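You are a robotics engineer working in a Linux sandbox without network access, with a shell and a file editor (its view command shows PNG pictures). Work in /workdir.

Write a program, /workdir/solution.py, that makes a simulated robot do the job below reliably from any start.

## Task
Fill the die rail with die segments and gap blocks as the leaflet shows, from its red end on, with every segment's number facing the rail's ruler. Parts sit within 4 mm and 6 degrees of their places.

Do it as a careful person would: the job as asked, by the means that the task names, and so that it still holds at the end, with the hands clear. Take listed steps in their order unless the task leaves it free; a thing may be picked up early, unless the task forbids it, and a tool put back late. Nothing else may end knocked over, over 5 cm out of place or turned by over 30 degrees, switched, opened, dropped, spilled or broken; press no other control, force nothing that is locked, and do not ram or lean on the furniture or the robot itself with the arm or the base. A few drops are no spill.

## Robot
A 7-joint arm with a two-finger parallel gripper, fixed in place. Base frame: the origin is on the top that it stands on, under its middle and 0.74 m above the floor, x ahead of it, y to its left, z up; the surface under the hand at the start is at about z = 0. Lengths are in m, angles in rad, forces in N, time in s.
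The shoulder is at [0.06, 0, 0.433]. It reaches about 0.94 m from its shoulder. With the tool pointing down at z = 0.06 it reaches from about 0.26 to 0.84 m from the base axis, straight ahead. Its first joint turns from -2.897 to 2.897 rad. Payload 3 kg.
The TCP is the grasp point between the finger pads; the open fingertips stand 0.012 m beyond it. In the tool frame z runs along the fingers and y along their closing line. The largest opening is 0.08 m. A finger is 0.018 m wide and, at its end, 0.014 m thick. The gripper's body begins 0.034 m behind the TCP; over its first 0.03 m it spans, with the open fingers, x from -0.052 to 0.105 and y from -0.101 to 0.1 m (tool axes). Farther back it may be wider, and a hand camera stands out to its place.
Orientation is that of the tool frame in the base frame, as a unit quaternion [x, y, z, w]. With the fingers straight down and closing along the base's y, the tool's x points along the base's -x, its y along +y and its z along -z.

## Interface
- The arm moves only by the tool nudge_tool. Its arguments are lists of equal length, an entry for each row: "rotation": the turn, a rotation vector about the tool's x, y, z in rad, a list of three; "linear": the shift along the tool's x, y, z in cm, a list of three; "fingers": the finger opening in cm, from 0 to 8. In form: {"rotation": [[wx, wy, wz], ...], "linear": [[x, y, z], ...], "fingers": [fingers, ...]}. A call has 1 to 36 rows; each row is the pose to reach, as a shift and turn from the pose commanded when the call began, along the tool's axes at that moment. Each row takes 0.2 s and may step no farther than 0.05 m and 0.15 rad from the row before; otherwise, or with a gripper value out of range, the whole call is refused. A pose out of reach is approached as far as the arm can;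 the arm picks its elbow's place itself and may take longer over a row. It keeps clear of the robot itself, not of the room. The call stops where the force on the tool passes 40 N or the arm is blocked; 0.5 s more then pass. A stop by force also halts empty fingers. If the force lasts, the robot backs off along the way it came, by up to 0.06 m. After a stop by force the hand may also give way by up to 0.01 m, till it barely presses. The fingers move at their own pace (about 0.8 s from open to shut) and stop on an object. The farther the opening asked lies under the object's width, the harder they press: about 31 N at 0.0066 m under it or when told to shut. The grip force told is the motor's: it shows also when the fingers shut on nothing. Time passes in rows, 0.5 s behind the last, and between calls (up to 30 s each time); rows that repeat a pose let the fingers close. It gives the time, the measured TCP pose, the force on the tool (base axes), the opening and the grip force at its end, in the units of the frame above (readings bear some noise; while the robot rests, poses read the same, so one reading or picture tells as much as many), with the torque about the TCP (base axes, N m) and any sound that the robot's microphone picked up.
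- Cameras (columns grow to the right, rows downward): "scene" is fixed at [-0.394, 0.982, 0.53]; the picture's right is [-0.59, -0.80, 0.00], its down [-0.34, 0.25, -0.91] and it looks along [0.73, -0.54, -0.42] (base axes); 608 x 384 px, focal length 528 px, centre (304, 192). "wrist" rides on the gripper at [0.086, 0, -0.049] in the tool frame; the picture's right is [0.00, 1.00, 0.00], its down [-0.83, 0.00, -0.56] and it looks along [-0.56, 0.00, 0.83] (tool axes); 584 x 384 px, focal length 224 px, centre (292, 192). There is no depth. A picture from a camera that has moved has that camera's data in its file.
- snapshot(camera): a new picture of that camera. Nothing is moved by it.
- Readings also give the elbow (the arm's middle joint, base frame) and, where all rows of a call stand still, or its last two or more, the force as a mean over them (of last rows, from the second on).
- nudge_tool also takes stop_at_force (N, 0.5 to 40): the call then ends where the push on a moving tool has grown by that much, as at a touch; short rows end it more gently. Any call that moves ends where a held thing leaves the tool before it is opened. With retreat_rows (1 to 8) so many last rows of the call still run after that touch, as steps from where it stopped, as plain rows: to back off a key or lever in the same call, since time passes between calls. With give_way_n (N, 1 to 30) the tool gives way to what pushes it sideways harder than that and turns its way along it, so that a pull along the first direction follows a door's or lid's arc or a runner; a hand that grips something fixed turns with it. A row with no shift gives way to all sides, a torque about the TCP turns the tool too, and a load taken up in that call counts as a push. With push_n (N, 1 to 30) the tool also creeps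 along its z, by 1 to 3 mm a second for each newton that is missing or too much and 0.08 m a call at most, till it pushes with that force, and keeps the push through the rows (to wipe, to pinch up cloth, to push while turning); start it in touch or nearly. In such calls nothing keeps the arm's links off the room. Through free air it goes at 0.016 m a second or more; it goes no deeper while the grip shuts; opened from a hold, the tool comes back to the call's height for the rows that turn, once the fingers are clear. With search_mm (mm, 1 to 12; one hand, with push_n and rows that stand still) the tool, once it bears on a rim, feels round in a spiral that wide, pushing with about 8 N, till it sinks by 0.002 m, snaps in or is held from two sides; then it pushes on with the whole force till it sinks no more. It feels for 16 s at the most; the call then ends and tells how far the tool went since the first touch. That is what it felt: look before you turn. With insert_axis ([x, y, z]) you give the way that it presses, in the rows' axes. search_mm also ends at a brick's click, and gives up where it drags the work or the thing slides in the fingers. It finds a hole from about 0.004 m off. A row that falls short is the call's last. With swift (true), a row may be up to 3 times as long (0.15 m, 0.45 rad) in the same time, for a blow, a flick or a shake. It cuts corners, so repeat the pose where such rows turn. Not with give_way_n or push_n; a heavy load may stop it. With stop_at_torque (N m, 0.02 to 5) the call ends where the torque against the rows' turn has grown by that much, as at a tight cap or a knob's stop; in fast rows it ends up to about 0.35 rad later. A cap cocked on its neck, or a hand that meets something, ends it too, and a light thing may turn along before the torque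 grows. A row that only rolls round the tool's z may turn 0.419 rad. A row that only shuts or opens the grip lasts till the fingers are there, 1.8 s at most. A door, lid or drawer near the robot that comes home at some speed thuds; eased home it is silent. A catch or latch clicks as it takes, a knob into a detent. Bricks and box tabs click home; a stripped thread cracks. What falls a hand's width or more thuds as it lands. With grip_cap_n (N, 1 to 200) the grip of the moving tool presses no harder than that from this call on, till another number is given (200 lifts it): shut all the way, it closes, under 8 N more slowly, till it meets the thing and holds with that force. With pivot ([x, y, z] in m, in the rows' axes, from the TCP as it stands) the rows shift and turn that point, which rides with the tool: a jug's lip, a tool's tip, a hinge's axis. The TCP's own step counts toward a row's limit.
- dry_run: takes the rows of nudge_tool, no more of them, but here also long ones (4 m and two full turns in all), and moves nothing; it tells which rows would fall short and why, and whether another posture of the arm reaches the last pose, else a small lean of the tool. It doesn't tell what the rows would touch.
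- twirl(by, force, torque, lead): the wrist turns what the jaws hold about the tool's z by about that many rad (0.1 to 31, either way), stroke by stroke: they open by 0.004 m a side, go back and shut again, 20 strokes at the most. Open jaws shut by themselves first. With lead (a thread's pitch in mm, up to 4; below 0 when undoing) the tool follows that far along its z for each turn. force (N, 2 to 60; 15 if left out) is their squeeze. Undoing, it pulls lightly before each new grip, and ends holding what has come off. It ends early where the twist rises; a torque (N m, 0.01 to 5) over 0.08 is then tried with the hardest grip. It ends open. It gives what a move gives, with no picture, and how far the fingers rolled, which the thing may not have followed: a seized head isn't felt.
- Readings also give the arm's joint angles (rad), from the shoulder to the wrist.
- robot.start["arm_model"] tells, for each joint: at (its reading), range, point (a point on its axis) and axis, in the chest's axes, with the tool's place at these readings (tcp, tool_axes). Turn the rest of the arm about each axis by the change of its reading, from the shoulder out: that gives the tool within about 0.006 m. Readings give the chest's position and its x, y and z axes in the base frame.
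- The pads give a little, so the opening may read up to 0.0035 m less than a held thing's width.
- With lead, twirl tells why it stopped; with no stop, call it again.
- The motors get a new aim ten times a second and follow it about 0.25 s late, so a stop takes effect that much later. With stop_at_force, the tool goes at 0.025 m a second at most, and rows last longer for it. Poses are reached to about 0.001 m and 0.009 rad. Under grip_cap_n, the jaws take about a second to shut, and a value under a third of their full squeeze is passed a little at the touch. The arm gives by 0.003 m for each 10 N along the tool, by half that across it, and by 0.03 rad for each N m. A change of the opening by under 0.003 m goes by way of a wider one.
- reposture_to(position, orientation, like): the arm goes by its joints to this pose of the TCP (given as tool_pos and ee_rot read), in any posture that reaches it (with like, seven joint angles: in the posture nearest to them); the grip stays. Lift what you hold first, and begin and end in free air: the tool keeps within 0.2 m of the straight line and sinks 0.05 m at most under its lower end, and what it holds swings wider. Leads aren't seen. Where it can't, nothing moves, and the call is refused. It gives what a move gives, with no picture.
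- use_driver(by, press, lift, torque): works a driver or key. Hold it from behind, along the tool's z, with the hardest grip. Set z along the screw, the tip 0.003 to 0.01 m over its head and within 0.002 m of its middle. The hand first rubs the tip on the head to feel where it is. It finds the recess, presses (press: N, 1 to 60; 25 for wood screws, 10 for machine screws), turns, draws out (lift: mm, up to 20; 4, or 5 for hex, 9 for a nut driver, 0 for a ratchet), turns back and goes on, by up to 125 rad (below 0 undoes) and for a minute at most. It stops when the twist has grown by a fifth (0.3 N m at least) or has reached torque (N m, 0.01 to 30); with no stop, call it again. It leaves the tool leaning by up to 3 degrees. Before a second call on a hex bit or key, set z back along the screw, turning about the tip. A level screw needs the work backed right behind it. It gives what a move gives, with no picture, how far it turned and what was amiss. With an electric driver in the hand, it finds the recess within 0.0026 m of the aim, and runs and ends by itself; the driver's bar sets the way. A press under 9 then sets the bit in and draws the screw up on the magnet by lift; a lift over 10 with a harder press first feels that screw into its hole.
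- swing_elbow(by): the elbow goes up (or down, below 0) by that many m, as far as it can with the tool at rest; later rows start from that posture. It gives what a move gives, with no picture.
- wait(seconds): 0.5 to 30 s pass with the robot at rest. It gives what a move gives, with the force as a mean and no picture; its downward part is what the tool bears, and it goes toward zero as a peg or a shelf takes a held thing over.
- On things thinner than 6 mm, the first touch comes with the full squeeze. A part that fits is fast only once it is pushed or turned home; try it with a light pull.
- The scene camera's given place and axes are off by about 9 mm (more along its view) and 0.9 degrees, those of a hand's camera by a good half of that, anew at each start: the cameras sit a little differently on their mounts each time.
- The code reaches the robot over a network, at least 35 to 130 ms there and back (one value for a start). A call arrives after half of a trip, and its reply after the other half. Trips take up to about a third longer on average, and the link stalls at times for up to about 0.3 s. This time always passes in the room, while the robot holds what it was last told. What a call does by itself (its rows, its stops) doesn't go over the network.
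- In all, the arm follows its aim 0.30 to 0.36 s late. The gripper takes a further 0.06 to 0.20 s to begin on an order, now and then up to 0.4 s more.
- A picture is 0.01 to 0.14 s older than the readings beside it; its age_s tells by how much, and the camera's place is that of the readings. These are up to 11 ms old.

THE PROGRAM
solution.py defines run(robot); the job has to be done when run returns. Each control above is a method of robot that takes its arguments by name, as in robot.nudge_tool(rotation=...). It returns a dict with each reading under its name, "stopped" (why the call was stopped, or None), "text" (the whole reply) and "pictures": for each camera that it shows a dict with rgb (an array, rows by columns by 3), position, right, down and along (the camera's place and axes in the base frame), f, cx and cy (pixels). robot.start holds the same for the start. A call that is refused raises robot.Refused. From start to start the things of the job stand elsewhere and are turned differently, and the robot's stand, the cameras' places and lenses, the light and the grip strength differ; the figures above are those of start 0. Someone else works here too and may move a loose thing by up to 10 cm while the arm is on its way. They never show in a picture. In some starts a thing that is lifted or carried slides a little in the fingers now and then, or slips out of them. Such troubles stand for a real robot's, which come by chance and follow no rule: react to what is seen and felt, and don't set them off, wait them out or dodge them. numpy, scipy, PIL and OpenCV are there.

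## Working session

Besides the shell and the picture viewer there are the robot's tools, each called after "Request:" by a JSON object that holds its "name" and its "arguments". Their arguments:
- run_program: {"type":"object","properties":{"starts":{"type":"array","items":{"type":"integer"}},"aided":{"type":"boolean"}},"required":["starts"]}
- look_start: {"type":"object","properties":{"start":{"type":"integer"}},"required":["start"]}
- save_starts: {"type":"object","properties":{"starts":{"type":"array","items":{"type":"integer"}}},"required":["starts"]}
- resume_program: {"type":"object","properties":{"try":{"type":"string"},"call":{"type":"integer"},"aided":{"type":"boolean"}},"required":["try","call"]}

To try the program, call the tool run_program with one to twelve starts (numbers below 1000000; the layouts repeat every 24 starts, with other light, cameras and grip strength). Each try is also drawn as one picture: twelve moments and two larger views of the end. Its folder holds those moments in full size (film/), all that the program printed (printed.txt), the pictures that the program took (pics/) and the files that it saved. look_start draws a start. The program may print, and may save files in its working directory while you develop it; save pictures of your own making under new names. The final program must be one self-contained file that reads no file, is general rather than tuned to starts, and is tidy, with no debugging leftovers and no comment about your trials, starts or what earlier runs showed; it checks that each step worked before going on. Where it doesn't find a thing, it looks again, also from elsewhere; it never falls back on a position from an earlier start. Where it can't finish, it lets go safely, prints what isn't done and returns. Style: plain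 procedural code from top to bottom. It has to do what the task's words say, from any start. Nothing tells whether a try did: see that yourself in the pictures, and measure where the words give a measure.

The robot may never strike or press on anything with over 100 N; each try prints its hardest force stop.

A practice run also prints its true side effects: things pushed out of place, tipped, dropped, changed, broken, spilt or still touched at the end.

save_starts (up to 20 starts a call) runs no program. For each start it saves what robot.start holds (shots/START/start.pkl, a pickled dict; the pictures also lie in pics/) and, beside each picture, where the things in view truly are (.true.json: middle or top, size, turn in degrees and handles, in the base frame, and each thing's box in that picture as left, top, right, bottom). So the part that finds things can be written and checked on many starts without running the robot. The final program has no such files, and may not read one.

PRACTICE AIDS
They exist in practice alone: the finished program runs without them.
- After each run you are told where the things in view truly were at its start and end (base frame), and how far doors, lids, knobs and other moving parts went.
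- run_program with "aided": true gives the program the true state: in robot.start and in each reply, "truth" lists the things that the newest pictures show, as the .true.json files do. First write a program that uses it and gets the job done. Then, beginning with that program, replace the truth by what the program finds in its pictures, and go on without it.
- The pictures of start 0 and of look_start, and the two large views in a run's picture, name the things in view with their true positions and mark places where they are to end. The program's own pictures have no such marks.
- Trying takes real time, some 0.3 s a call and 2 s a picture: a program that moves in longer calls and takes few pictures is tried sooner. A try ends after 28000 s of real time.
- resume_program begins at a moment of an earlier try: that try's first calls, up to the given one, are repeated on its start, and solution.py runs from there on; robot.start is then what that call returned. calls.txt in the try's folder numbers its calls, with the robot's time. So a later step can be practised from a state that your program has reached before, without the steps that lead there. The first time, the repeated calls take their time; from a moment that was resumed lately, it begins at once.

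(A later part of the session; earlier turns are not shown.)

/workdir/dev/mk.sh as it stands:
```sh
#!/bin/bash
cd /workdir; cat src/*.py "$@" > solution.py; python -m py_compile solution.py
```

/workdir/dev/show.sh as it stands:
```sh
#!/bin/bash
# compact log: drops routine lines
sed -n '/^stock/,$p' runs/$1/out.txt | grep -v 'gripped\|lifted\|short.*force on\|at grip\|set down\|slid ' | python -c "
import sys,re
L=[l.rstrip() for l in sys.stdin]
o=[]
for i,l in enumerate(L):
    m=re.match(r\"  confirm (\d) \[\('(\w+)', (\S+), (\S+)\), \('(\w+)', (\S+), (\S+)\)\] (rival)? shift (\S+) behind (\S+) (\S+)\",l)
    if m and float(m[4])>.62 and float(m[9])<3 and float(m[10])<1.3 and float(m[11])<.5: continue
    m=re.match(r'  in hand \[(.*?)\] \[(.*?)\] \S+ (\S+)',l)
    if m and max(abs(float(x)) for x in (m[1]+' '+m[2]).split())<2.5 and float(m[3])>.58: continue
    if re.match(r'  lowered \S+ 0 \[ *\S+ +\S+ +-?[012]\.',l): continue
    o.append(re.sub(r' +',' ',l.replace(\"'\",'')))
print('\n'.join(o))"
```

```bash
cd /workdir; cat src/g_parts.py
```

```text
# ---------------------------------------------------------------- loose parts

# Tones against the mat's, each as a mean and a spread.
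MAT_TONE = (-0.2, 0, 0), (0.3, 0.022, 0.016)
STEEL_TONE = (0.05, -0.24, 0.065), (0.45, 0.03, 0.025)
MIRROR_TONE = (-0.45, -0.085, 0.03), (0.28, 0.045, 0.02)
RACK_TONE = (0.9, -0.22, 0.07), (0.22, 0.02, 0.02)
RAIL_TONE = (-0.2, -0.28, 0.03), (0.35, 0.022, 0.02)
SHADE_TONE = (-1.4, -0.05, 0), (0.4, 0.08, 0.05)
TOP_LIGHT = 0.85
PATCH, CLOSE = 70, 170.0
# The least evidence of a part, and the lead in merit that settles a doubt.
FAINT, LEAD_IN_MERIT = 1.6, 1.3
BENCH_LENGTH, BENCH_WIDTH, HEIGHTS = np.arange(-606, 607, 6.0), np.arange(-318, 481, 6.0), (14, 29, 41, 54)


def likeness(tones, mean, spread):
    offsets = (tones - np.float32(mean)) / np.float32(spread)
    return np.exp(-0.5 * np.einsum("...i,...i", offsets, offsets)) / np.float32(np.prod(spread))


def paint_likeness(tones, kind, light):
    """How like a kind's paint the tones are, be it pure or blurred with the steel round it."""
    paint, grey = np.array(KINDS[kind][1]) + light * X, np.array(STEEL_TONE[0])
    hue = 0.03 + 0.1 * length((paint - grey)[1:])
    pale = paint + (0, 0.4, 0.4) * (grey - paint)
    return 300 * hue ** 2 * (2 * likeness(tones, paint, (0.3, hue, hue)) + likeness(tones, pale, (0.3, hue, hue)))


def evidence(world, view, pixels, known):
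    """How much better than the bare bench a part explains a table of pixels.

    There is a layer for a part's sides and one for its top: first for steel, then for each
    paint. With them comes the depth from which on the known things hide the rest."""
    eye, tones = view.at[:3, 3], tones_at(view, pixels)
    rays = np.insert((pixels - view.centre) / view.focal, 2, 1, -1) @ view.at[:3, :3].T
    groups = [moved(world.rail.at, TABLE), solids(world.racks, 1), solids([world.rail], 1),
              joined([STAND, view.fingers, solids(known + [world.leaflet], 2), moved(world.rail.at, RED_END)])]
    depths = np.array([np.min([ray_hits(eye, rays, *box) for box in zip(*group)], 0) for group in groups])
    behind, depth = depths.argmin(0), np.minimum(depths.min(0), 1e4)
    mat, steel, mirror, rack = (likeness(tones, *tone) for tone in (MAT_TONE, STEEL_TONE, MIRROR_TONE, RACK_TONE))
    dark, height = likeness(tones, *RAIL_TONE) + likeness(tones, *SHADE_TONE), eye[2] + depth * rays[..., 2]
    on_rack = rack + 0.3 * mirror + steel * np.where(height > RACK_TOP, 0.1, 1)
    on_rail = dark + 0.3 * mirror + steel * np.where(height > RAIL_TOP, 0.15, 1)
    bare = mat + np.choose(behind, [0.1 * mirror, on_rack, on_rail, 0])
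    layers = [(steel + mirror + mat) / 2 + dark * (behind == 2), steel + 0.2 * rack]
    layers += [paint_likeness(tones, kind, light) + 0.01 * steel for kind in KINDS for light in (0, TOP_LIGHT)]
    usable = (behind < 3) & (depth < 1e4) & in_frame(view, pixels, 0)
    return np.float32((np.log((np.array(layers) + 10) / (bare + 10)) - 0.3) * usable), depth


def patch_of(world, view, spot, known):
    """The evidence and the run of the edges in the piece of a picture round a spot."""
    middle, depth = project(view, spot)
    pitch = max(view.focal / depth, 0.7)
    steps = np.arange(-PATCH, PATCH + 1) * pitch
    pixels = middle + np.stack(np.meshgrid(steps, steps), -1)
    layers, depths = evidence(world, view, pixels, known)
    down, right = np.gradient(np.log(sample(view.rgb, pixels) + 20), axis=(0, 1))
    slope = right + 1j * down
    run = -(slope ** 2).mean(-1) / ((np.abs(slope) ** 2).mean(-1) + 1e-3) * (layers[0] != 0)
    lens = np.diag([view.focal / pitch, view.focal / pitch, 1])
    lens[:2, 2] = (view.centre - middle) / pitch + PATCH + 0.5
    return SimpleNamespace(eye=view.at[:3, 3], lens=lens @ inverse(view.at)[:3], weight=min(200 / depth, 1.3),
                           layers=layers.reshape(len(layers), -1), run=run.ravel(), depths=depths.ravel())


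def sight_of(world, spot, views, known):
    """What some pictures show round a spot, with the boxes of all that is known and the kinds found so far."""
    things = joined([scenery(world), layer(0)] + [solids([part], -0.6) for part in known])
    return SimpleNamespace(spot=spot, views=views, things=things, kinds=[part.kind for part in known],
                           patches=[patch_of(world, view, spot, known) for view in views])


def cells_of(patch, ats, points):
    """Where a part's points fall in a patch, as cells and as complex numbers, and which are in sight."""
    lenses = np.float32(patch.lens @ ats).swapaxes(0, 1)
    across, down, depth = lenses @ np.float32(np.insert(points, 3, 1, 1).T)
    across, down = np.clip(across / depth, 0, 2 * PATCH), np.clip(down / depth, 0, 2 * PATCH)
    cells = down.astype(np.int32) * (2 * PATCH + 1) + across.astype(np.int32)
    return cells, across + 1j * down, depth < patch.depths[cells] + 4


def room_round(kind, ats, things, enough=12.0):
    """The room between a part and other things, at each of the poses."""
    middles, halves = part_shape(kind).core
    return clearance(ats[:, None] @ middles, halves, things, enough)


def match(kind, ats, sight, count):
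    """The evidence for a part at each of the poses, from so many points of its skin and its rim.

    Sinking into other things counts against a pose; less so in a rough match with few points."""
    shape = part_shape(kind)
    facing, rim = np.float32(shape.facing[:count]), shape.rim[:count]
    layer_of = shape.painted[:count] * (2 + 2 * list(KINDS).index(kind)) + (ats[:, 2, :3] @ facing.T > 0.5)
    total = np.zeros(len(ats))
    for patch in sight.patches:
        toward = np.float32(np.einsum("nij,ni->nj", ats[:, :3, :3], unit(patch.eye - middle_of(ats))))
        side = (toward @ np.float32(SIDES.T)).argmax(1)
        cells, _, seen = cells_of(patch, ats, shape.skin[:count])
        area = np.maximum(toward @ facing.T, 0) * (seen & shape.skin_seen[side, :count])
        colours = (area * patch.layers[layer_of, cells]).mean(1) * len(shape.skin) * SKIN_PATCH
        cells, where, seen = cells_of(patch, ats, rim[:, 0])
        way = np.conj(cells_of(patch, ats, rim[:, 0] + rim[:, 1])[1] - where)
        along = (way * way * patch.run[cells]).real / (np.abs(way) + 1e-6) - 0.1 * np.abs(way)
        lines = (along * (seen & shape.rim_seen[side, :count])).mean(1) * len(shape.rim) * RIM_PITCH
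        total += patch.weight * (colours + 15 * lines)
    sunk = np.maximum(-room_round(kind, ats, sight.things, 0) - 1 - 300 / count, 0)
    return total / sum(patch.weight for patch in sight.patches) / 1000 - 0.4 * sunk


def middle_of(at):
    """The middle of a part's body."""
    return place(at, 22 * Z[None])[..., 0, :]


def new_part(kind, at, score=0.0):
    return SimpleNamespace(kind=kind, shape=part_shape(kind), at=at, score=score, moves=0, views=[])


def but(parts, *left_out):
    return [part for part in parts if all(part is not other for other in left_out)]


def resting_poses(world, kind, spot):
    """Groups of poses in which a part may rest near a spot: on the mat, on a fixture or in its groove."""
    yaw, dx, dy = combinations(np.arange(0, 360, 20.0), (-8, 0, 8), (-8, 0, 8))
    levels, slotted = [0], []
    for fixture, top in [(world.rail, RAIL_TOP)] + [(rack, RACK_TOP) for rack in world.racks]:
        if clearance(flat(*spot[:2], 0.0, top)[None, None], np.zeros(3), solids([fixture]))[0] < 8:
            along, turn = combinations(np.arange(-16, 17, 4.0), (0.0, 180))
            slotted.append(fixture.at @ flat(place(inverse(fixture.at), spot[None])[0, 0] + along, 0, turn, top - TANG))
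            levels.append(top)
    return slotted + [flat(spot[0] + dx, spot[1] + dy, yaw, level) @ rest
                      for level in levels for rest in part_shape(kind).rests]


def leaning_poses(kind, sight):
    """Groups of poses of any turn in which a part touches something near a spot."""
    turns = pose(turn=Rotation.random(1500, 0).as_rotvec(degrees=True)) @ pose(-22 * Z)
    groups = []
    for shift in zip(*combinations((-9, 0, 9), (-9, 0, 9), np.arange(20, 93, 9))):
        ats = pose(sight.spot * (1, 1, 0) + shift) @ turns
        groups.append(ats[np.abs(room_round(kind, ats, sight.things, 7)) < 6])
    return [ats for ats in groups if len(ats)]


def best_of(kind, groups, sight):
    """The best few parts from each group of poses, by a rough match."""
    parts = []
    for ats in groups:
        scores = match(kind, ats, sight, 50)
        parts += [new_part(kind, ats[index], scores[index]) for index in np.argsort(-scores)[:4]]
    return parts


def improved(parts, sight, steps, count, ways=(0, 1, 5)):
    """The parts after shifts (ways 0 to 2) and turns (3 to 5) that raise their evidence, the best first."""
    moves = (np.eye(6) * (1, 1, 1, 2, 2, 2))[list(ways)]
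    moves = np.concatenate([np.zeros((1, 6)), moves, -moves])
    better = []
    for kind in dict.fromkeys(part.kind for part in parts):
        ats = np.array([part.at for part in parts if part.kind == kind])
        for step in steps:
            middles = pose(middle_of(ats))[:, None]
            tried = middles @ pose(step * moves[:, :3], step * moves[:, 3:]) @ inverse(middles) @ ats[:, None]
            scores = match(kind, tried.reshape(-1, 4, 4), sight, count).reshape(len(ats), -1)
            ats = tried[np.arange(len(ats)), scores.argmax(1)]
        better += [new_part(kind, at, score) for at, score in zip(ats, scores.max(1))]
    return sorted(better, key=lambda part: -part.score)


def resting_guesses(world, sight):
    """Parts that may rest at a spot, the likeliest first."""
    parts = [part for kind in KINDS for part in best_of(kind, resting_poses(world, kind, sight.spot), sight)]
    parts = improved(sorted(parts, key=lambda part: -part.score)[:130], sight, (4, 3, 2), 120)[:20]
    parts += [new_part(kind, part.at @ turn) for part in parts[:2] for kind in KINDS
              for turn in pose(turn=[0 * Z, 180 * Z]) if (kind == "gap") == (part.kind == "gap")]
    return improved(improved(parts, sight, (3, 2, 1.5), 250)[:14], sight, (1.2, 0.8, 0.6), 700)


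def leaning_guesses(kind, sight):
    """Parts of one kind that may lean on something at a spot, the likeliest first."""
    parts = best_of(kind, leaning_poses(kind, sight), sight)
    parts = improved(sorted(parts, key=lambda part: -part.score)[:150], sight, (5, 4, 4, 3, 3, 2), 120, range(6))[:30]
    parts += [new_part(kind, part.at @ flat(0, 0, 180.0)) for part in parts[:3]]
    parts = improved(parts, sight, (3, 3, 2, 2, 1.5, 1.5), 250, range(6))[:12]
    return improved(parts, sight, (1.5, 1.2, 1, 0.8, 0.6), 700, range(6))


def leans(part):
    return np.abs(part.shape.rests[:, 2, :3] - part.at[2, :3]).max(1).min() > 1e-3


def in_groove(world, part):
    return length((inverse(world.rail.at) @ part.at)[1:3, 3] - (0, RAIL_TOP - TANG)) < 2.5


def measure(world, part, views, things):
    """Fit a part to the edges in the pictures, as far as it is free to move; gives how well they bear it out."""
    obstacles = joined([things, moved(part.at, part.shape.core, -0.6)])
    play = ((1.5, 1.5, 1.5, 2, 2, 2) if leans(part) else (1.5, 0.5, 0, 0, 0, 0) if in_groove(world, part)
            else (1.5, 1.5, 0, 0, 0, 2))
    fit_edges(world, [part], views, obstacles, (3, 2.5, 2, 1.5, 1.5), play, world.rail.at)
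    part.views = views
    return edge_support(part, views, obstacles)


def strokes_of(image):
    return cv2.GaussianBlur(image, (0, 0), 1.2) - cv2.GaussianBlur(image, (0, 0), 4)


@lru_cache
def number_of(kind):
    """The strokes of the number on a segment's label, at two pixels to the millimetre."""
    text = cv2.putText(np.zeros((100, 140), np.uint8), str(KINDS[kind][0]), (10, 80), cv2.FONT_HERSHEY_SIMPLEX, 2.5, 255, 8)
    left, top, wide, high = cv2.boundingRect(text)
    width = min(27.0, 1.3 * KINDS[kind][0])
    size = 2 * round(width / 2), 2 * round(width / 3)
    text = cv2.resize(np.float32(text[top:top + high, left:left + wide]), size, interpolation=cv2.INTER_AREA)
    return strokes_of(np.pad(text, 10))[8:-8, 8:-8] * (-1 if kind in DARK_INK else 1)


def legibility(part, sight):
    """How much better than by chance the pictures show a part's number where it ought to be; 0 if none can."""
    if part.kind == "gap":
        return 0.0
    number, scores = number_of(part.kind), []
    down, right = (np.linspace(1 - size, size - 1, size) / 4 for size in np.add(number.shape, 8))
    points = place(part.at, np.stack(np.broadcast_arrays(right, -HALF_WIDTH, 28.2 - down[:, None]), -1))
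    corners = points[[6, 6, -7, -7], [6, -7, 6, -7]]
    for view in sight.views:
        if (-unit(view.at[:3, 3] - corners[0]) @ part.at[:3, 1] > 0.3 and in_frame(view, project(view, corners)[0]).all()
                and unhidden(view.at[:3, 3], corners, joined([sight.things, view.fingers])).all()):
            seen = strokes_of(tones_at(view, project(view, points)[0])[..., 0].copy())
            scores.append(cv2.matchTemplate(seen, number, cv2.TM_CCOEFF_NORMED).max() - 0.42)
    return max(scores + [-0.15]) if scores else 0.0


def rivals(one, other):
    """Whether two guesses differ in kind or in which way round the part lies."""
    turns = flat(0, 0, np.array([0.0, 180] if one.kind == "gap" else [0.0]))
    return one.kind != other.kind or length(turn_of(inverse(one.at) @ other.at @ turns)).min() > 35


def distinct(parts):
    kept = []
    for part in parts:
        if all(rivals(part, other) for other in kept):
            kept.append(part)
    return kept


def ranked(world, parts, sight):
    """The parts, measured and in the order of their merit, which joins their evidence, edges and number.

    A part has less merit if it leans, or if its kind has been found elsewhere."""
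    for part in parts:
        part.support = measure(world, part, sight.views, sight.things)
        part.merit = (part.score + 10 * part.support + 7 * legibility(part, sight) - LEAD_IN_MERIT * leans(part)
                      - (sight.kinds.count(part.kind) > (part.kind == "gap")))
    return sorted(parts, key=lambda part: -part.merit)


def finalists(world, sight):
    """The few distinct parts that may be at a spot, the best first. The part that is sought may also lean."""
    parts = ranked(world, distinct(resting_guesses(world, sight))[:6], sight)
    if world.sought and len(sight.views) > 1 and parts[0].support < 0.85:
        parts += ranked(world, distinct(leaning_guesses(world.sought, sight))[:4], sight)
    return distinct(sorted(parts, key=lambda part: -part.merit))


def identify(world, spot):
    """Look at a spot from more and more sides till it is plain what lies there; None if nothing does."""
    views, part = views_of(world, spot, 1.35 * CLOSE)[:4], None
    for _ in range(5):
        if len(views) >= 2:
            part, *rest = finalists(world, sight_of(world, spot, views, world.parts))
            print('  guess', len(views), [(o.kind, round(o.score, 1), round(o.support, 2), round(o.merit, 1), 'L' * int(leans(o))) for o in [part] + rest[:1]], place(inverse(world.rail.at), middle_of(part.at)[None])[0].round(), round(part.at[2, 2], 1))  # DEV
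            if part.score < FAINT and not (in_groove(world, part) and part.support > 0.7):
                return None
            if all(other.merit < part.merit - LEAD_IN_MERIT for other in rest) or len(views) >= 5:
                break
            spot = middle_of(part.at)
        if not any(look_at(world, spot, CLOSE * factor, views) for factor in (1, 1.3, 1.7, 2.3)):
            break
        views = views + world.views[-1:]
    return part


def unexplained(world, points):
    """How strongly the pictures show an unknown part at some heights over each point of the bench."""
    points = points[:, None] + np.outer(HEIGHTS, Z)
    total, weights = np.zeros((2,) + points.shape[:2])
    for view in world.views:
        pixels, depth = project(view, points)
        seen = in_frame(view, pixels).all(1) & (unit(view.at[:3, 3] - points[:, 1])[:, 2] > 0.45)
        if seen.any():
            layers, limit = evidence(world, view, pixels[seen], world.parts)
            weight = (depth[seen] < limit) * np.minimum(300 / depth[seen], 1.3) ** 2
            total[seen] += np.clip(layers[1:].max(0), -3, 3) * weight
            weights[seen] += weight
    return total / (weights + 0.3)


def find_parts(world, lengthwise, crosswise, least):
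    """Identify all that the pictures show on a stretch of the bench, and that isn't known yet."""
    grid = bench(world, lengthwise, crosswise, 0)
    plate = STAND[0][:1], STAND[1][:1] * (1, 1, 10)
    open_ground = clearance(pose(grid)[:, None], np.zeros(3), joined([plate, solids([world.leaflet])])) > 0
    strength, stale = np.zeros((len(grid), len(HEIGHTS)), np.float32), open_ground
    while True:
        strength[stale] = unexplained(world, grid[stale])
        smooth = cv2.blur(strength.reshape(len(lengthwise), len(crosswise), -1), (3, 3)).max(-1).ravel() * open_ground
        if smooth.max() < least:
            return
        spot = grid[smooth.argmax()]
        peak = (length(grid - spot) < 20) & (smooth > 0.9 * smooth.max())
        print('spot', round(smooth.max(), 1), place(inverse(world.rail.at), spot[None])[0].round())  # DEV
        part = identify(world, grid[peak].mean(0) + 25 * Z)
        if part:
            world.parts.append(part)
        open_ground = open_ground & (length(grid - spot) > (10 if part else 35))
        stale = open_ground & (length(grid - spot) < 130)


def find_parts_near(world, point, least):
    lengthwise, crosswise = place(inverse(world.rail.at), point[None])[0, :2] - (RAIL_ROOM / 2, 0)
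    find_parts(world, BENCH_LENGTH[np.abs(BENCH_LENGTH - lengthwise) < 150],
               BENCH_WIDTH[np.abs(BENCH_WIDTH - crosswise) < 150], least)


def take_stock(world, least):
    """Look over the whole bench for parts that aren't known."""
    cover(world, bench(world, np.linspace(-440, 440, 5), (-120, 60, 240)), 330, 2)
    find_parts(world, BENCH_LENGTH, BENCH_WIDTH, least)


def confirm(world, part):
    """Whether the pictures show a part as it is thought to lie; if so, it is measured again."""
    spot = middle_of(part.at)
    views = views_of(world, spot, 2.3 * CLOSE)[:4]
    if not views:
        print('  confirm: no view')  # DEV
        return False
    sight = sight_of(world, spot, views, but(world.parts, part))
    same, turned = (improved([new_part(part.kind, part.at @ turn)], sight, (1.5, 1, 0.7), 700,
                             () if in_groove(world, part) else (0, 1, 5))[0] for turn in pose(turn=[0 * Z, 180 * Z]))
    best = ranked(world, [same, turned] + distinct(resting_guesses(world, sight))[:3], sight)[0]
    print('  confirm', len(views), [(o.kind, round(o.score, 1), round(o.support, 2)) for o in (same, best)], 'rival' * int(rivals(same, best)), 'shift', length(middle_of(same.at) - spot).round(1), 'behind', round(best.merit - same.merit, 1), round(turned.merit - same.merit, 1))  # DEV
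    if (same.support < (0.62 if in_groove(world, part) else 0.48) or length(middle_of(same.at) - spot) > 3
            or same.merit < max(best.merit - LEAD_IN_MERIT, turned.merit - 0.5)):
        return False
    measure(world, part, part.views[-3:] + views, sight.things)
    return True


def look_round(world, part):
    """Forget a part, and see what there is round the place where it was."""
    spot = middle_of(part.at) * (1, 1, 0) + 25 * Z
    world.parts = but(world.parts, part)
    cover(world, spot[None], 1.3 * CLOSE, 2)
    known = len(world.parts)
    find_parts_near(world, spot, 0.95)
    if len(world.parts) == known:
        world.parts += filter(None, [identify(world, spot)])


def verify(world, part):
    """Whether a part lies as it is thought to. In doubt, look from more sides; if it doesn't, look round for it."""
    if confirm(world, part):
        return True
    cover(world, middle_of(part.at)[None], CLOSE, 3)
    if confirm(world, part):
        return True
    look_round(world, part)
    return False


def read_leaflet(world):
    """The kinds of part that the leaflet's steps show, in their order."""
    board, order = world.leaflet.at @ BOARD, []
    inks = (np.array([tone for _, tone in KINDS.values()]) - (0.55, -0.22, 0.07)) * (1, 0.75, 0.75)
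    spots = np.concatenate([np.column_stack(combinations((-1.5, 0, 1.5), (-2, 0, 2), 0)),
                            np.column_stack(combinations((-24, -20, 22, 26), (8, 12), 0))])
    for row, column in (divmod(panel, 4) for panel in range(1, 12)):
        if RAIL_ROOM - sum(KINDS[kind][0] for kind in order) < 15:
            break
        points = place(board, spots + (-152.5 + 100.5 * column, 227.5 - 88 * row, 0))
        for distance in (230, 270, 320, None):
            sharpness = [unit(view.at[:3, 3] - points[4]) @ board[:3, 2] / project(view, points[4])[1]
                         * (in_frame(view, project(view, points)[0]) & unhidden(view.at[:3, 3], points, view.fingers)).all()
                         for view in world.views]
            if max(sharpness) > 1 / 350 or not distance:
                break
            look_at(world, points[4], distance, facing=board[:3, 2], slant=0)
        view = world.views[np.argmax(sharpness)]
        tones = tones_at(view, project(view, points)[0][None])[0]
        misses = length((np.median(tones[:9], 0) - np.median(tones[9:], 0) - inks) * (0.4, 1, 1))
        print('  ink', list(KINDS)[misses.argmin()], np.sort(misses)[:2].round(2))  # DEV
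        if misses.min() > 0.35:
            raise RuntimeError(f"step {len(order) + 2} of the leaflet can't be read")
        order.append(list(KINDS)[misses.argmin()])
    return order
```

```bash
cd /workdir; cat src/i_plan.py src/j_work.py
```

```text
# ---------------------------------------------------------------- planning

PAD_POINTS = np.column_stack(combinations(np.arange(-7.5, 8, 3), 0, np.arange(-9.0, 11, 2.75)))
SLACKS = np.array([7.0, 14, 28])
LEAD = 4.0


def things_round(world, part):
    return joined([world.walls, solids([world.rail] + world.racks + but(world.parts, part))])


def obstacles_to(world, part):
    return joined([things_round(world, part), layer(0)])


def grips_on(part, skews):
    """Ways to grip a part as it lies.

    Gives the tool's poses, the part's poses in the shut hand, the widths and the costs."""
    flip, skew, tilt, aside, height = combinations((0.0, 180), skews, np.arange(-60, 61, 10.0),
                                                   (0.0, -3, 3, -7, 7, -12, 12, -18, 18), np.arange(-2, 19, 2.0))
    groups = []
    for axis, (middle, half) in enumerate(zip(*part.shape.jaws)):
        across = part.at[:3, axis]
        if abs(across[2]) < 0.6:
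            level = frame((part.at @ middle)[:3, 3], across, across * across[2] - Z)
            centred = level @ flat(0, 0, flip) @ pose(np.column_stack([aside, 0 * aside, -height]))
            leaning = pose(turn=np.outer(tilt, Y))
            holds = inverse(centred @ leaning) @ part.at
            touching = (np.abs(place(inverse(holds @ middle), PAD_POINTS)) < half).all(-1)
            share = touching.mean(1)
            centre = touching @ PAD_POINTS / np.maximum(touching.sum(1), 1)[:, None]
            lever = (place(holds, part.shape.weight_at[None])[:, 0] - centre) * (1, 0, 0.4)
            cost = (4 * np.maximum(0.8 - share, 0) + length(lever) * part.shape.half / 200
                    + (tilt / 50) ** 2 + 3 * across[2] ** 2 + np.abs(skew) / 8 + (axis == 2))
            columns = centred @ flat(0, 0, skew) @ leaning, holds, 2 * half[axis] + 0 * cost, cost
            groups.append([column[share > 0.27] for column in columns])
    return joined(groups)


def tightness(room):
    """What it costs to have little room; infinite where there is too little."""
    return np.where(room > 1.5, 0.3 * np.maximum(4.5 - room, 0), np.inf)


def way_out(world, tool, joints, opening, load, obstacles):
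    """A posture above all parts from which a straight move leads to a low pose; None if there is none."""
    for way in (Z, unit(Z - tool[:3, 2]), -tool[:3, 2]):
        path = pose(np.outer(np.arange(0, 250, 5), way)) @ tool
        path = path[:np.argmax(hand_room(path, opening, layer(world.floor), load) > 11) + 1]
        hand, held = hand_room(path, opening, obstacles), clearance(path[:, None] @ load[0], load[1], obstacles)
        if hand.min() > 1.4 and held.min() > min(held[0], 1.5) - 0.5:
            postures_on_it, found = solve_joints(world.arm, path, np.tile(joints, (len(path), 1)), 10, 0)
            if found.all() and arm_room(world.arm, postures_on_it, obstacles).min() > 3:
                return postures_on_it[-1]
    return None


def slot_pose(world, start, kind):
    """Where a part sits in the rail if it begins so far from the red end."""
    return world.rail.at @ pose((start + KINDS[kind][0] / 2, 0, RAIL_TOP - TANG))


def free_spots(world, obstacles):
    """Spots on the mat with room all round, at an easy reach, near the rail and well off the table's edge."""
    spots = bench(world, np.arange(-400, 401, 25), np.arange(-161, 231, 23), 30)
    room = clearance(pose(spots)[:, None], np.array([0, 0, 25]), obstacles, 85)
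    cost = (np.abs(length(spots[:, :2]) - 480) / 150 + length(spots - bench(world, 0, 0)) / 300
            + (85 - room) / 15)
    chosen = []
    for spot in spots[np.argsort(cost)]:
        if len(chosen) < 4 and all(length(spot - other) > 60 for other in chosen):
            chosen.append(spot)
    return np.array(chosen)


def rail_landings(world, part, slot):
    """Poses from which a part settles into its slot: on it, or a little higher and leaning away from the arm."""
    away = np.sign((slot[:3, 3] - SHOULDER) @ slot[:3, 1])
    landings = []
    for drop, lean in ((0, 0), (4, 0), (7, 0), (5, 7), (6, 11), (6, 15)):
        at = slot @ pose((0, 0, drop + 3), -away * lean * X) @ pose(-3 * Z)
        aside = -away * (SLACKS[0] / 2 + 0.3 * lean) * at[:3, 1] if lean else None
        landings += [SimpleNamespace(ats=(at @ flat(0, 0, turn))[None], cost=drop / 6 + lean / 8, slot=slot, drop=drop,
                                     aside=aside) for turn in ((0.0, 180.0) if part.kind == "gap" else (0.0,))]
    return landings


def mat_landings(world, part):
    """Groups of poses on free spots of the mat: upright, or lying so that the part can be stood up next."""
    things = things_round(world, part)
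    spots = free_spots(world, things)
    index, yaw = combinations(np.arange(len(spots)), np.arange(-150, 181, 30.0))
    level = flat(*spots[index, :2].T, heading(world.rail.at[:3, 0]) + yaw)
    groups = []
    for rest, cost in zip(part.shape.rests, (2.5, 7, 7, 8, 8)):
        ats, upright = level @ rest, rest[2, 2] > 0.9
        crest = ats[:, :3, 2]
        tools = frame(middle_of(ats), ats[:, :3, 1] if upright else np.cross(crest, Z), -Z - 0.58 * crest)
        groups.append(SimpleNamespace(ats=ats, cost=cost + 3 * part.moves, slot=None, drop=0, aside=None, next=tools,
                                      bother=index / 8 + np.abs(yaw) / 300 * upright))
    return groups


def landings_for(world, part, slot):
    return ([] if slot is None else rail_landings(world, part, slot)) + mat_landings(world, part)


def landing_costs(landing, holds, widths, obstacles):
    """What each hold costs where the part is let go, as far as that is the same for all of the group."""
    tools = landing.ats[0] @ inverse(holds)
    cost = (np.degrees(np.arccos(np.clip(-tools[:, 2, 2], -1, 1))) / 60) ** 2 + landing.cost
    cost[tools[:, 2, 2] > -0.3] = np.inf
    checks = [(0 * X, SLACKS[0], layer(0))]
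    if landing.slot is not None:
        cost[np.abs(holds[:, 1, 1]) < 0.9] = np.inf
        checks = [(0 * X, -1, obstacles), (0 * X, SLACKS[0], obstacles), (LEAD * landing.slot[:3, 0], -1, obstacles)]
    room = np.full(len(holds), 6.0)
    for shift, slack, things in checks:
        left = np.isfinite(cost) & (room > 0)
        room[left] = np.minimum(room[left], hand_room(pose(shift) @ tools[left], widths[left] + slack, things, enough=6))
    return cost + tightness(room)


def plan_landing(world, part, landing, hold, width):
    """The pose of a group at which the arm best lets go of a part; None if it can at none."""
    things, tools = things_round(world, part), landing.ats @ inverse(hold)
    joints, cost = postures(world.arm, tools)
    if landing.slot is None:
        room = np.minimum(hand_room(tools, width + SLACKS[1], things), hand_room(landing.next, WIDEST, things))
        cost += tightness(room - 6) + postures(world.arm, landing.next)[1] + landing.bother
    for best in np.argsort(cost)[:min(3, np.isfinite(cost).sum())]:
        above = way_out(world, tools[best], joints[best], width + SLACKS[0], moved(hold, part.shape.solid),
                        joined([things, layer(0)]))
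        if above is not None:
            return SimpleNamespace(at=landing.ats[best], above=above, path=tool_at(world.arm, above) @ inverse(tools[best]),
                                   slot=landing.slot, drop=landing.drop, aside=landing.aside, cost=cost[best])
    return None


def usable_grips(world, part, skews):
    """The grips on a part that have room and are within the arm's reach."""
    tools, holds, widths, cost = grips_on(part, skews)
    around = joined([obstacles_to(world, part), solids([part])])
    openings = np.minimum(widths + SLACKS[:, None], WIDEST)
    rooms = np.array([hand_room(tools, opening, around, enough=6) for opening in openings])
    cost = cost + tightness(rooms.max(0))
    for failed in world.failed_grips:
        cost += 1.5 * (length((tools - failed)[:, :3] * (20, 20, 20, 1)).max(1) < 6)
    kept = np.argsort(cost)
    kept = kept[np.isfinite(cost[kept]) & in_reach(tools[kept])]
    _, firsts, turns = np.unique(tools[kept, :3, 1:3].round(3).reshape(-1, 6), True, True, axis=0)
    joints, effort = postures(world.arm, tools[kept[firsts]])
    return SimpleNamespace(tools=tools[kept], holds=holds[kept], widths=widths[kept], turns=turns, joints=joints[turns],
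                           openings=openings[rooms.argmax(0)[kept], kept], costs=cost[kept] + effort[turns])


def plan_pick(world, part, slot):
    """The best grip from which a part can go into its slot, or else to a better place; None if there is none."""
    obstacles, best = obstacles_to(world, part), SimpleNamespace(cost=np.inf)
    groups = landings_for(world, part, slot)
    for skews, good_enough in (((0.0,), 6), ((-12.0, 12, -25, 25), 0)):
        grips = usable_grips(world, part, skews)
        for landing in groups:
            left = np.nonzero(grips.costs + landing.cost < best.cost)[0]
            totals = np.full(len(grips.costs), np.inf)
            totals[left] = grips.costs[left] + landing_costs(landing, grips.holds[left], grips.widths[left], obstacles)
            order = np.argsort(totals)
            for index in order[np.sort(np.unique(grips.turns[order], True)[1])][:8]:
                if totals[index] < best.cost - 0.3:
                    tool, hold, width = grips.tools[index], grips.holds[index], grips.widths[index]
                    load = moved(inverse(tool) @ part.at, part.shape.solid)
                    above = way_out(world, tool, grips.joints[index], grips.openings[index], load, obstacles)
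                    end = above is not None and plan_landing(world, part, landing, hold, width)
                    if end and totals[index] + end.cost < best.cost:
                        best = SimpleNamespace(cost=totals[index] + end.cost, grip=inverse(part.at) @ tool, hold=hold,
                                               width=width, opening=grips.openings[index], above=above, landing=end)
        if best.cost < good_enough:
            break
    return best if np.isfinite(best.cost) else None


# ---------------------------------------------------------------- handling

def let_go(world, opening, above, aside=None):
    """Open the fingers and leave; with a step aside first, one finger rights a part that was let go leaning.

    The pictures so far no longer tell how things lie."""
    world.held, world.views = None, []
    set_fingers(world, min(opening, WIDEST))
    if aside is not None:
        glide(world, pose(aside) @ world.aim, 2, stop_at_force=6)
    glide(world, above, 10)


def pick(world, part, plan):
    """Grip a part and lift it; true if it is in the hand, else the parts there are looked at again."""
    set_fingers(world, plan.opening)
    if travel(world, plan.above):
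        world.views, known = [], len(world.parts)
        take_picture(world)
        if not verify(world, part):
            return False
        find_parts_near(world, middle_of(part.at), 2.2)
        if len(world.parts) > known or not travel(world, plan.above):
            return False
        above, tool, world.width = world.aim, part.at @ plan.grip, plan.width
        if glide(world, tool, 5, stop_at_force=8):
            print('  at grip', (inverse(tool) @ world.tool)[:3, 3].round(1), turn_of(inverse(tool) @ world.tool).round(1), world.force)  # DEV
            world.hold = pose((inverse(world.tool) @ tool)[:3, 3] * (1, 0, 1)) @ plan.hold
            set_fingers(world, 0)
            print('  gripped', round(world.gap, 1), plan.width, world.force)  # DEV
            if still_holding(world) and world.gap < plan.width + 2.5:
                world.held = part
                glide(world, above, 10)
                print('  lifted', round(world.gap, 1), world.force)  # DEV
                if still_holding(world):
                    return True
        print('  pick failed', round(world.gap, 1))  # DEV
        let_go(world, plan.opening, above)
        look_round(world, part)
    world.failed_grips.append(part.at @ plan.grip)
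    return False


def drift(world, hold):
    """How far the part in the hand would have slid, at its farthest corner, if it were held so."""
    return length(place(hold, world.held.shape.corners) - place(world.hold, world.held.shape.corners)).max()


def measure_hold(world):
    """How the part sits in the fingers, by a new picture; None if it can't be made out.

    The farther a fit lies from the way the part was gripped, the better its edges have to be."""
    view, core = take_picture(world), world.held.shape.core
    dx, dz, pitch = combinations((0.0, -6, 6), (0.0, 6, -6, 12), (0.0, -12, 12, -24, 24))
    slides, near, far = pose(np.column_stack([dx, 0 * dx, dz]), np.outer(pitch, Y)), (3, 3, 2, 1.5), (8, 8, 6, 6, 4)
    fits = []
    for slide, passes in [(slides[0], [near])] + [(slide, [far, near]) for slide in slides]:
        guess = new_part(world.held.kind, world.tool @ slide @ world.hold)
        for reaches in passes:
            fit_edges(world, [guess], [view], moved(guess.at, core, -0.6), reaches, (4, 1, 4, 0.3, 6, 0.3), world.tool)
        slide = inverse(world.tool) @ guess.at @ inverse(world.hold)
        hold = pose(slide[:3, 3] * (1, 0, 1), turn_of(slide) * Y) @ world.hold
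        support = edge_support(guess, [view], moved(guess.at, core, -0.6))
        fits.append((support - min(drift(world, hold) / 40, 0.2), hold))
        if fits[-1][0] > 0.74:
            break
    score, hold = max(fits, key=lambda fit: fit[0])
    print('  in hand', (hold @ inverse(world.hold))[:3, 3].round(1), turn_of(hold @ inverse(world.hold)).round(1), round(drift(world, hold), 1), round(score, 2))  # DEV
    return hold if score > 0.45 else None


def short_of(world, at):
    """How far the part in the hand is above a pose."""
    return (world.tool @ world.hold)[2, 3] - at[2, 3]


def lower_into_rail(world, landing, spare):
    """Lower the part in the hand into the groove and slide it toward the red end; true if it went in.

    The height at which it is held up tells whether it met the part before it, the far end or the groove's rim."""
    along, across = landing.slot[:3, 0], landing.slot[:3, 1]
    lead, offsets = min(LEAD, spare / 2), [0, 1.3, -1.3, 2.6, -2.6, 0]
    for _ in range(5):
        shift = pose(lead * along + offsets[0] * across)
        tool = shift @ raised(landing.at, 0.7) @ inverse(world.hold)
        glide(world, shift @ landing.path @ landing.at @ inverse(world.hold))
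        glide(world, tool, 3, stop_at_force=5)
        if still_holding(world) and 3 < short_of(world, landing.at) < TANG - landing.drop:
            print('  throat', (inverse(landing.at) @ world.tool @ world.hold)[:3, 3].round(1), world.force)  # DEV
            glide(world, tool, 1.5, stop_at_force=10)
        short = short_of(world, landing.at)
        print('  lowered', round(lead, 1), offsets[0], (inverse(landing.at) @ world.tool @ world.hold)[:3, 3].round(1), world.force)  # DEV
        if not still_holding(world):
            return False
        if short < 5.5 - landing.drop / 4:
            touched = not glide(world, pose(-(lead + 6) * along + max(short - 0.7, 0) * Z) @ tool, 1, stop_at_force=7)
            print('  slid', touched, (inverse(landing.at) @ world.tool @ world.hold)[:3, 3].round(1), world.force)  # DEV
            return True
        if short + landing.drop > 28.5:
            lead += min(spare / 4, 2.5)
        elif short + landing.drop > 15:
            lead -= 0.8
        else:
            offsets.pop(0)
    return False


def lower_onto_mat(world, landing):
    """Set the part in the hand down by touch; true if it came down to the mat."""
    tool = landing.at @ inverse(world.hold)
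    if glide(world, raised(tool, 6), 5, stop_at_force=5):
        glide(world, raised(tool, -2.0), 1.2, stop_at_force=3)
    print('  set down', (inverse(landing.at) @ world.tool @ world.hold)[:3, 3].round(1), world.force)  # DEV
    return short_of(world, landing.at) < 8


def best_landing(world, part, slot):
    """Where the part in the hand is best let go, as it sits in the fingers now; None if nowhere."""
    obstacles, best = obstacles_to(world, part), None
    for group in landings_for(world, part, slot):
        cost = landing_costs(group, world.hold[None], np.array([world.width]), obstacles)[0]
        if cost < (best.cost if best else np.inf):
            landing = plan_landing(world, part, group, world.hold, world.width)
            if landing and (best is None or landing.cost + cost < best.cost):
                best = landing
                best.cost += cost
    return best


def abandon(world):
    """Set down whatever is still in the hand, on a free spot if one can be reached, and open the fingers."""
    part = world.held
    if still_holding(world):
        spots = free_spots(world, things_round(world, part)) * (1, 1, 0) + 170 * Z
        joints, effort = postures(world.arm, pose(spots, turn_of(world.tool)))
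        if np.isfinite(effort.min()):
            travel(world, joints[effort.argmin()])
    if still_holding(world):
        glide(world, raised(world.tool, 10 - world.tool[2, 3]), 5, stop_at_force=4)
    part.at = world.tool @ world.hold
    let_go(world, world.width + SLACKS[0], raised(world.aim, max(130 - world.tool[2, 3], 0)))


def put(world, part, landing, slot, spare):
    """Take the part in the hand to its slot or to a free spot, let it go there and see how it lies."""
    for _ in range(4):
        there = travel(world, landing.above)
        hold = measure_hold(world) if still_holding(world) else None
        if hold is None:
            break
        if drift(world, hold) > 4:
            world.hold = hold
        elif there:
            above = world.aim
            if lower_onto_mat(world, landing) if landing.slot is None else lower_into_rail(world, landing, spare):
                part.at, part.views, part.moves = settled(landing), [], part.moves + 1
                let_go(world, world.width + SLACKS[0], above, landing.aside)
                take_picture(world)
                verify(world, part)
                return
            if not still_holding(world):
                break
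            glide(world, above, 10)
            slot = None
        landing = best_landing(world, part, slot)
        if landing is None:
            break
    print('  abandon', round(world.gap, 1))  # DEV
    abandon(world)
    look_round(world, part)


def settled(landing):
    """The pose that a part takes when it is let go."""
    if landing.slot is None:
        return landing.at
    return landing.slot @ flat(0, 0, 0.0 if landing.at[:3, 0] @ landing.slot[:3, 0] > 0 else 180.0)


# ---------------------------------------------------------------- the job

def sits_in(part, kind, slot):
    """Whether a part is of the kind and sits in the slot, with its number to the ruler."""
    offset = (inverse(slot) @ part.at)[:3, 3]
    turns = flat(0, 0, np.array([0.0, 180] if kind == "gap" else [0.0]))
    return (part.kind == kind and (np.abs(offset) < (3.8, 2.5, 2.5)).all()
            and length(turn_of(inverse(slot) @ part.at @ turns)).min() < 6)


def seated_parts(world, order, slots):
    """The parts that sit in their slots, from the red end on as far as none is lacking."""
    seated = []
    for kind, slot in zip(order, slots):
        found = [part for part in world.parts if sits_in(part, kind, slot)]
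        if not found:
            break
        seated.append(found[0])
    return seated


def next_move(world, kind, slot, loose):
    """The part to move next, the plan for it and the slot if it is meant for that; None if none can be moved.

    What lies in the slot's way goes first. If a part can't be gripped, its neighbours make room."""
    half = KINDS[kind][0] / 2
    space = moved(slot, boxes((2 - half, half + LEAD + 2, -HALF_WIDTH, HALF_WIDTH, 0, 150)))
    in_way = [part for part in loose if room_round(part.kind, part.at[None], space)[0] < 0]
    first = in_way or [part for part in loose if part.kind == kind]
    near = [part for part in but(loose, *first) if room_round(part.kind, part.at[None], solids(first), 70)[0] < 70]
    for parts in (first, near):
        moves = []
        for part in parts:
            goal = slot if part.kind == kind and not but(in_way, part) else None
            plan = plan_pick(world, part, goal)
            if plan:
                moves.append((plan.cost + (-2 if parts is first else 5) * part.moves, part, plan, goal))
        if moves:
            return min(moves, key=lambda move: move[0])[1:]
    return None


def fill_rail(world, order):
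    """Move parts till new pictures show all of them in their slots."""
    starts = np.cumsum([0] + [KINDS[kind][0] for kind in order])
    slots = [slot_pose(world, start, kind) for start, kind in zip(starts, order)]
    searches = [0.95, 0.95, 0.7, 0.5]
    for _ in range(60):
        seated, world.views = seated_parts(world, order, slots), []
        world.floor = max([PARTS_TOP] + [place(part.at, part.shape.corners)[:, 2].max() for part in world.parts])
        if len(seated) == len(order):
            print('inspect')  # DEV
            for point in bench(world, (-70, 70), 0, 50):
                look_at(world, point, CLOSE, facing=unit(Z - world.rail.at[:3, 1]), slant=0)
            cover(world, bench(world, (-90, 0, 90), 0, 50), CLOSE, 3)
            if all(verify(world, part) for part in seated) and len(seated_parts(world, order, slots)) == len(order):
                return
            continue
        index, world.sought = len(seated), order[len(seated)]
        world.undone = "placing " + ", ".join(order[index:])
        loose = [part for part in but(world.parts, *seated) if part.kind in order]
        found = any(part.kind == world.sought for part in loose)
        move = found and next_move(world, world.sought, slots[index], loose)
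        if move:
            part, plan, slot = move
            print(index, part.kind, 'XYZ'[np.abs(plan.hold[1, :3]).argmax()], 'tilt %.0f' % np.degrees(np.arccos(-(part.at @ plan.grip)[2, 2])), plan.grip[:3, 3].round(), 'op', plan.opening, 'rail' if plan.landing.slot is not None else 'mat', plan.landing.drop, 'cost %.1f' % plan.cost, 'call', len(world.robot.log))  # DEV
            if pick(world, part, plan):
                put(world, part, plan.landing, slot, RAIL_ROOM - starts[index + 1])
        elif searches:
            print('restock', found)  # DEV
            world.parts = world.parts if len(searches) > 3 and not found else seated
            take_stock(world, searches.pop(0))
        else:
            raise RuntimeError(f"the {world.sought} part can't be {'gripped' if found else 'found'}")
    raise RuntimeError("the parts don't stay in their places")


def run(robot):
    world = SimpleNamespace(robot=robot, arm=arm_from(robot.start), held=None, opening=WIDEST, mount=np.eye(4),
                            views=[], mat=MAT, walls=STAND, floor=LEAFLET_TOP, fixtures=[], parts=[],
                            failed_grips=[], sought=None, undone="filling the rail")
    robot.world = world  # DEV
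    note(world, robot.start)
    world.aim, home = world.tool, world.joints
    world.camera = inverse(world.tool) @ view_from(world, robot.start["pictures"]["wrist"]).given
    try:
        survey(world)
        print('survey', len(world.views), world.mount[:3, 3].round(1), turn_of(world.mount).round(2))  # DEV
        order = read_leaflet(world)
        take_stock(world, 0.95)
        print('stock', len(world.views), [part.kind for part in world.parts])  # DEV
        fill_rail(world, order)
        print("The rail is filled:", ", ".join(order))
    except (RuntimeError, robot.Refused) as reason:
        print(f"Not done: {world.undone}, as {reason}")
        if world.held is not None:
            abandon(world)
    travel(world, home)
```

```bash
cd /workdir; dev/mk.sh dev/shim.py; wc solution.py; cat dev/brief.sh; ls runs | tail -12; df -h /workdir | tail -1
```

```text
 1755 11108 88447 solution.py
#!/bin/bash
for r in "$@"; do echo == $r $(sed '/^stock/,$d' runs/$r/out.txt | grep -c 'short\|no route\|refused') early; dev/show.sh $r | grep -v '^spot\|^inspect\|^The rail is' | grep -v 'guess . \[([a-z]*, \(-\|0\.[0-5]\)' | sed 's/ cost.* call / @/; s/ tilt / t/; s/\[[-0-9. ]*\] op [0-9.]* //; s/; the commanded.*call/ @/; s/^stock \([0-9]*\).*/stock \1/' | cut -c1-110 | awk '/^[0-9] /{printf "%s | ",$0;next}{print}' ; echo; done
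018_start106
018_start124
018_start126
018_start137
019_start120
019_start121
019_start125
019_start127
019_start129
019_start130
019_start134
019_start148
/dev/vda        252G  4.2G   78G   6% /
```

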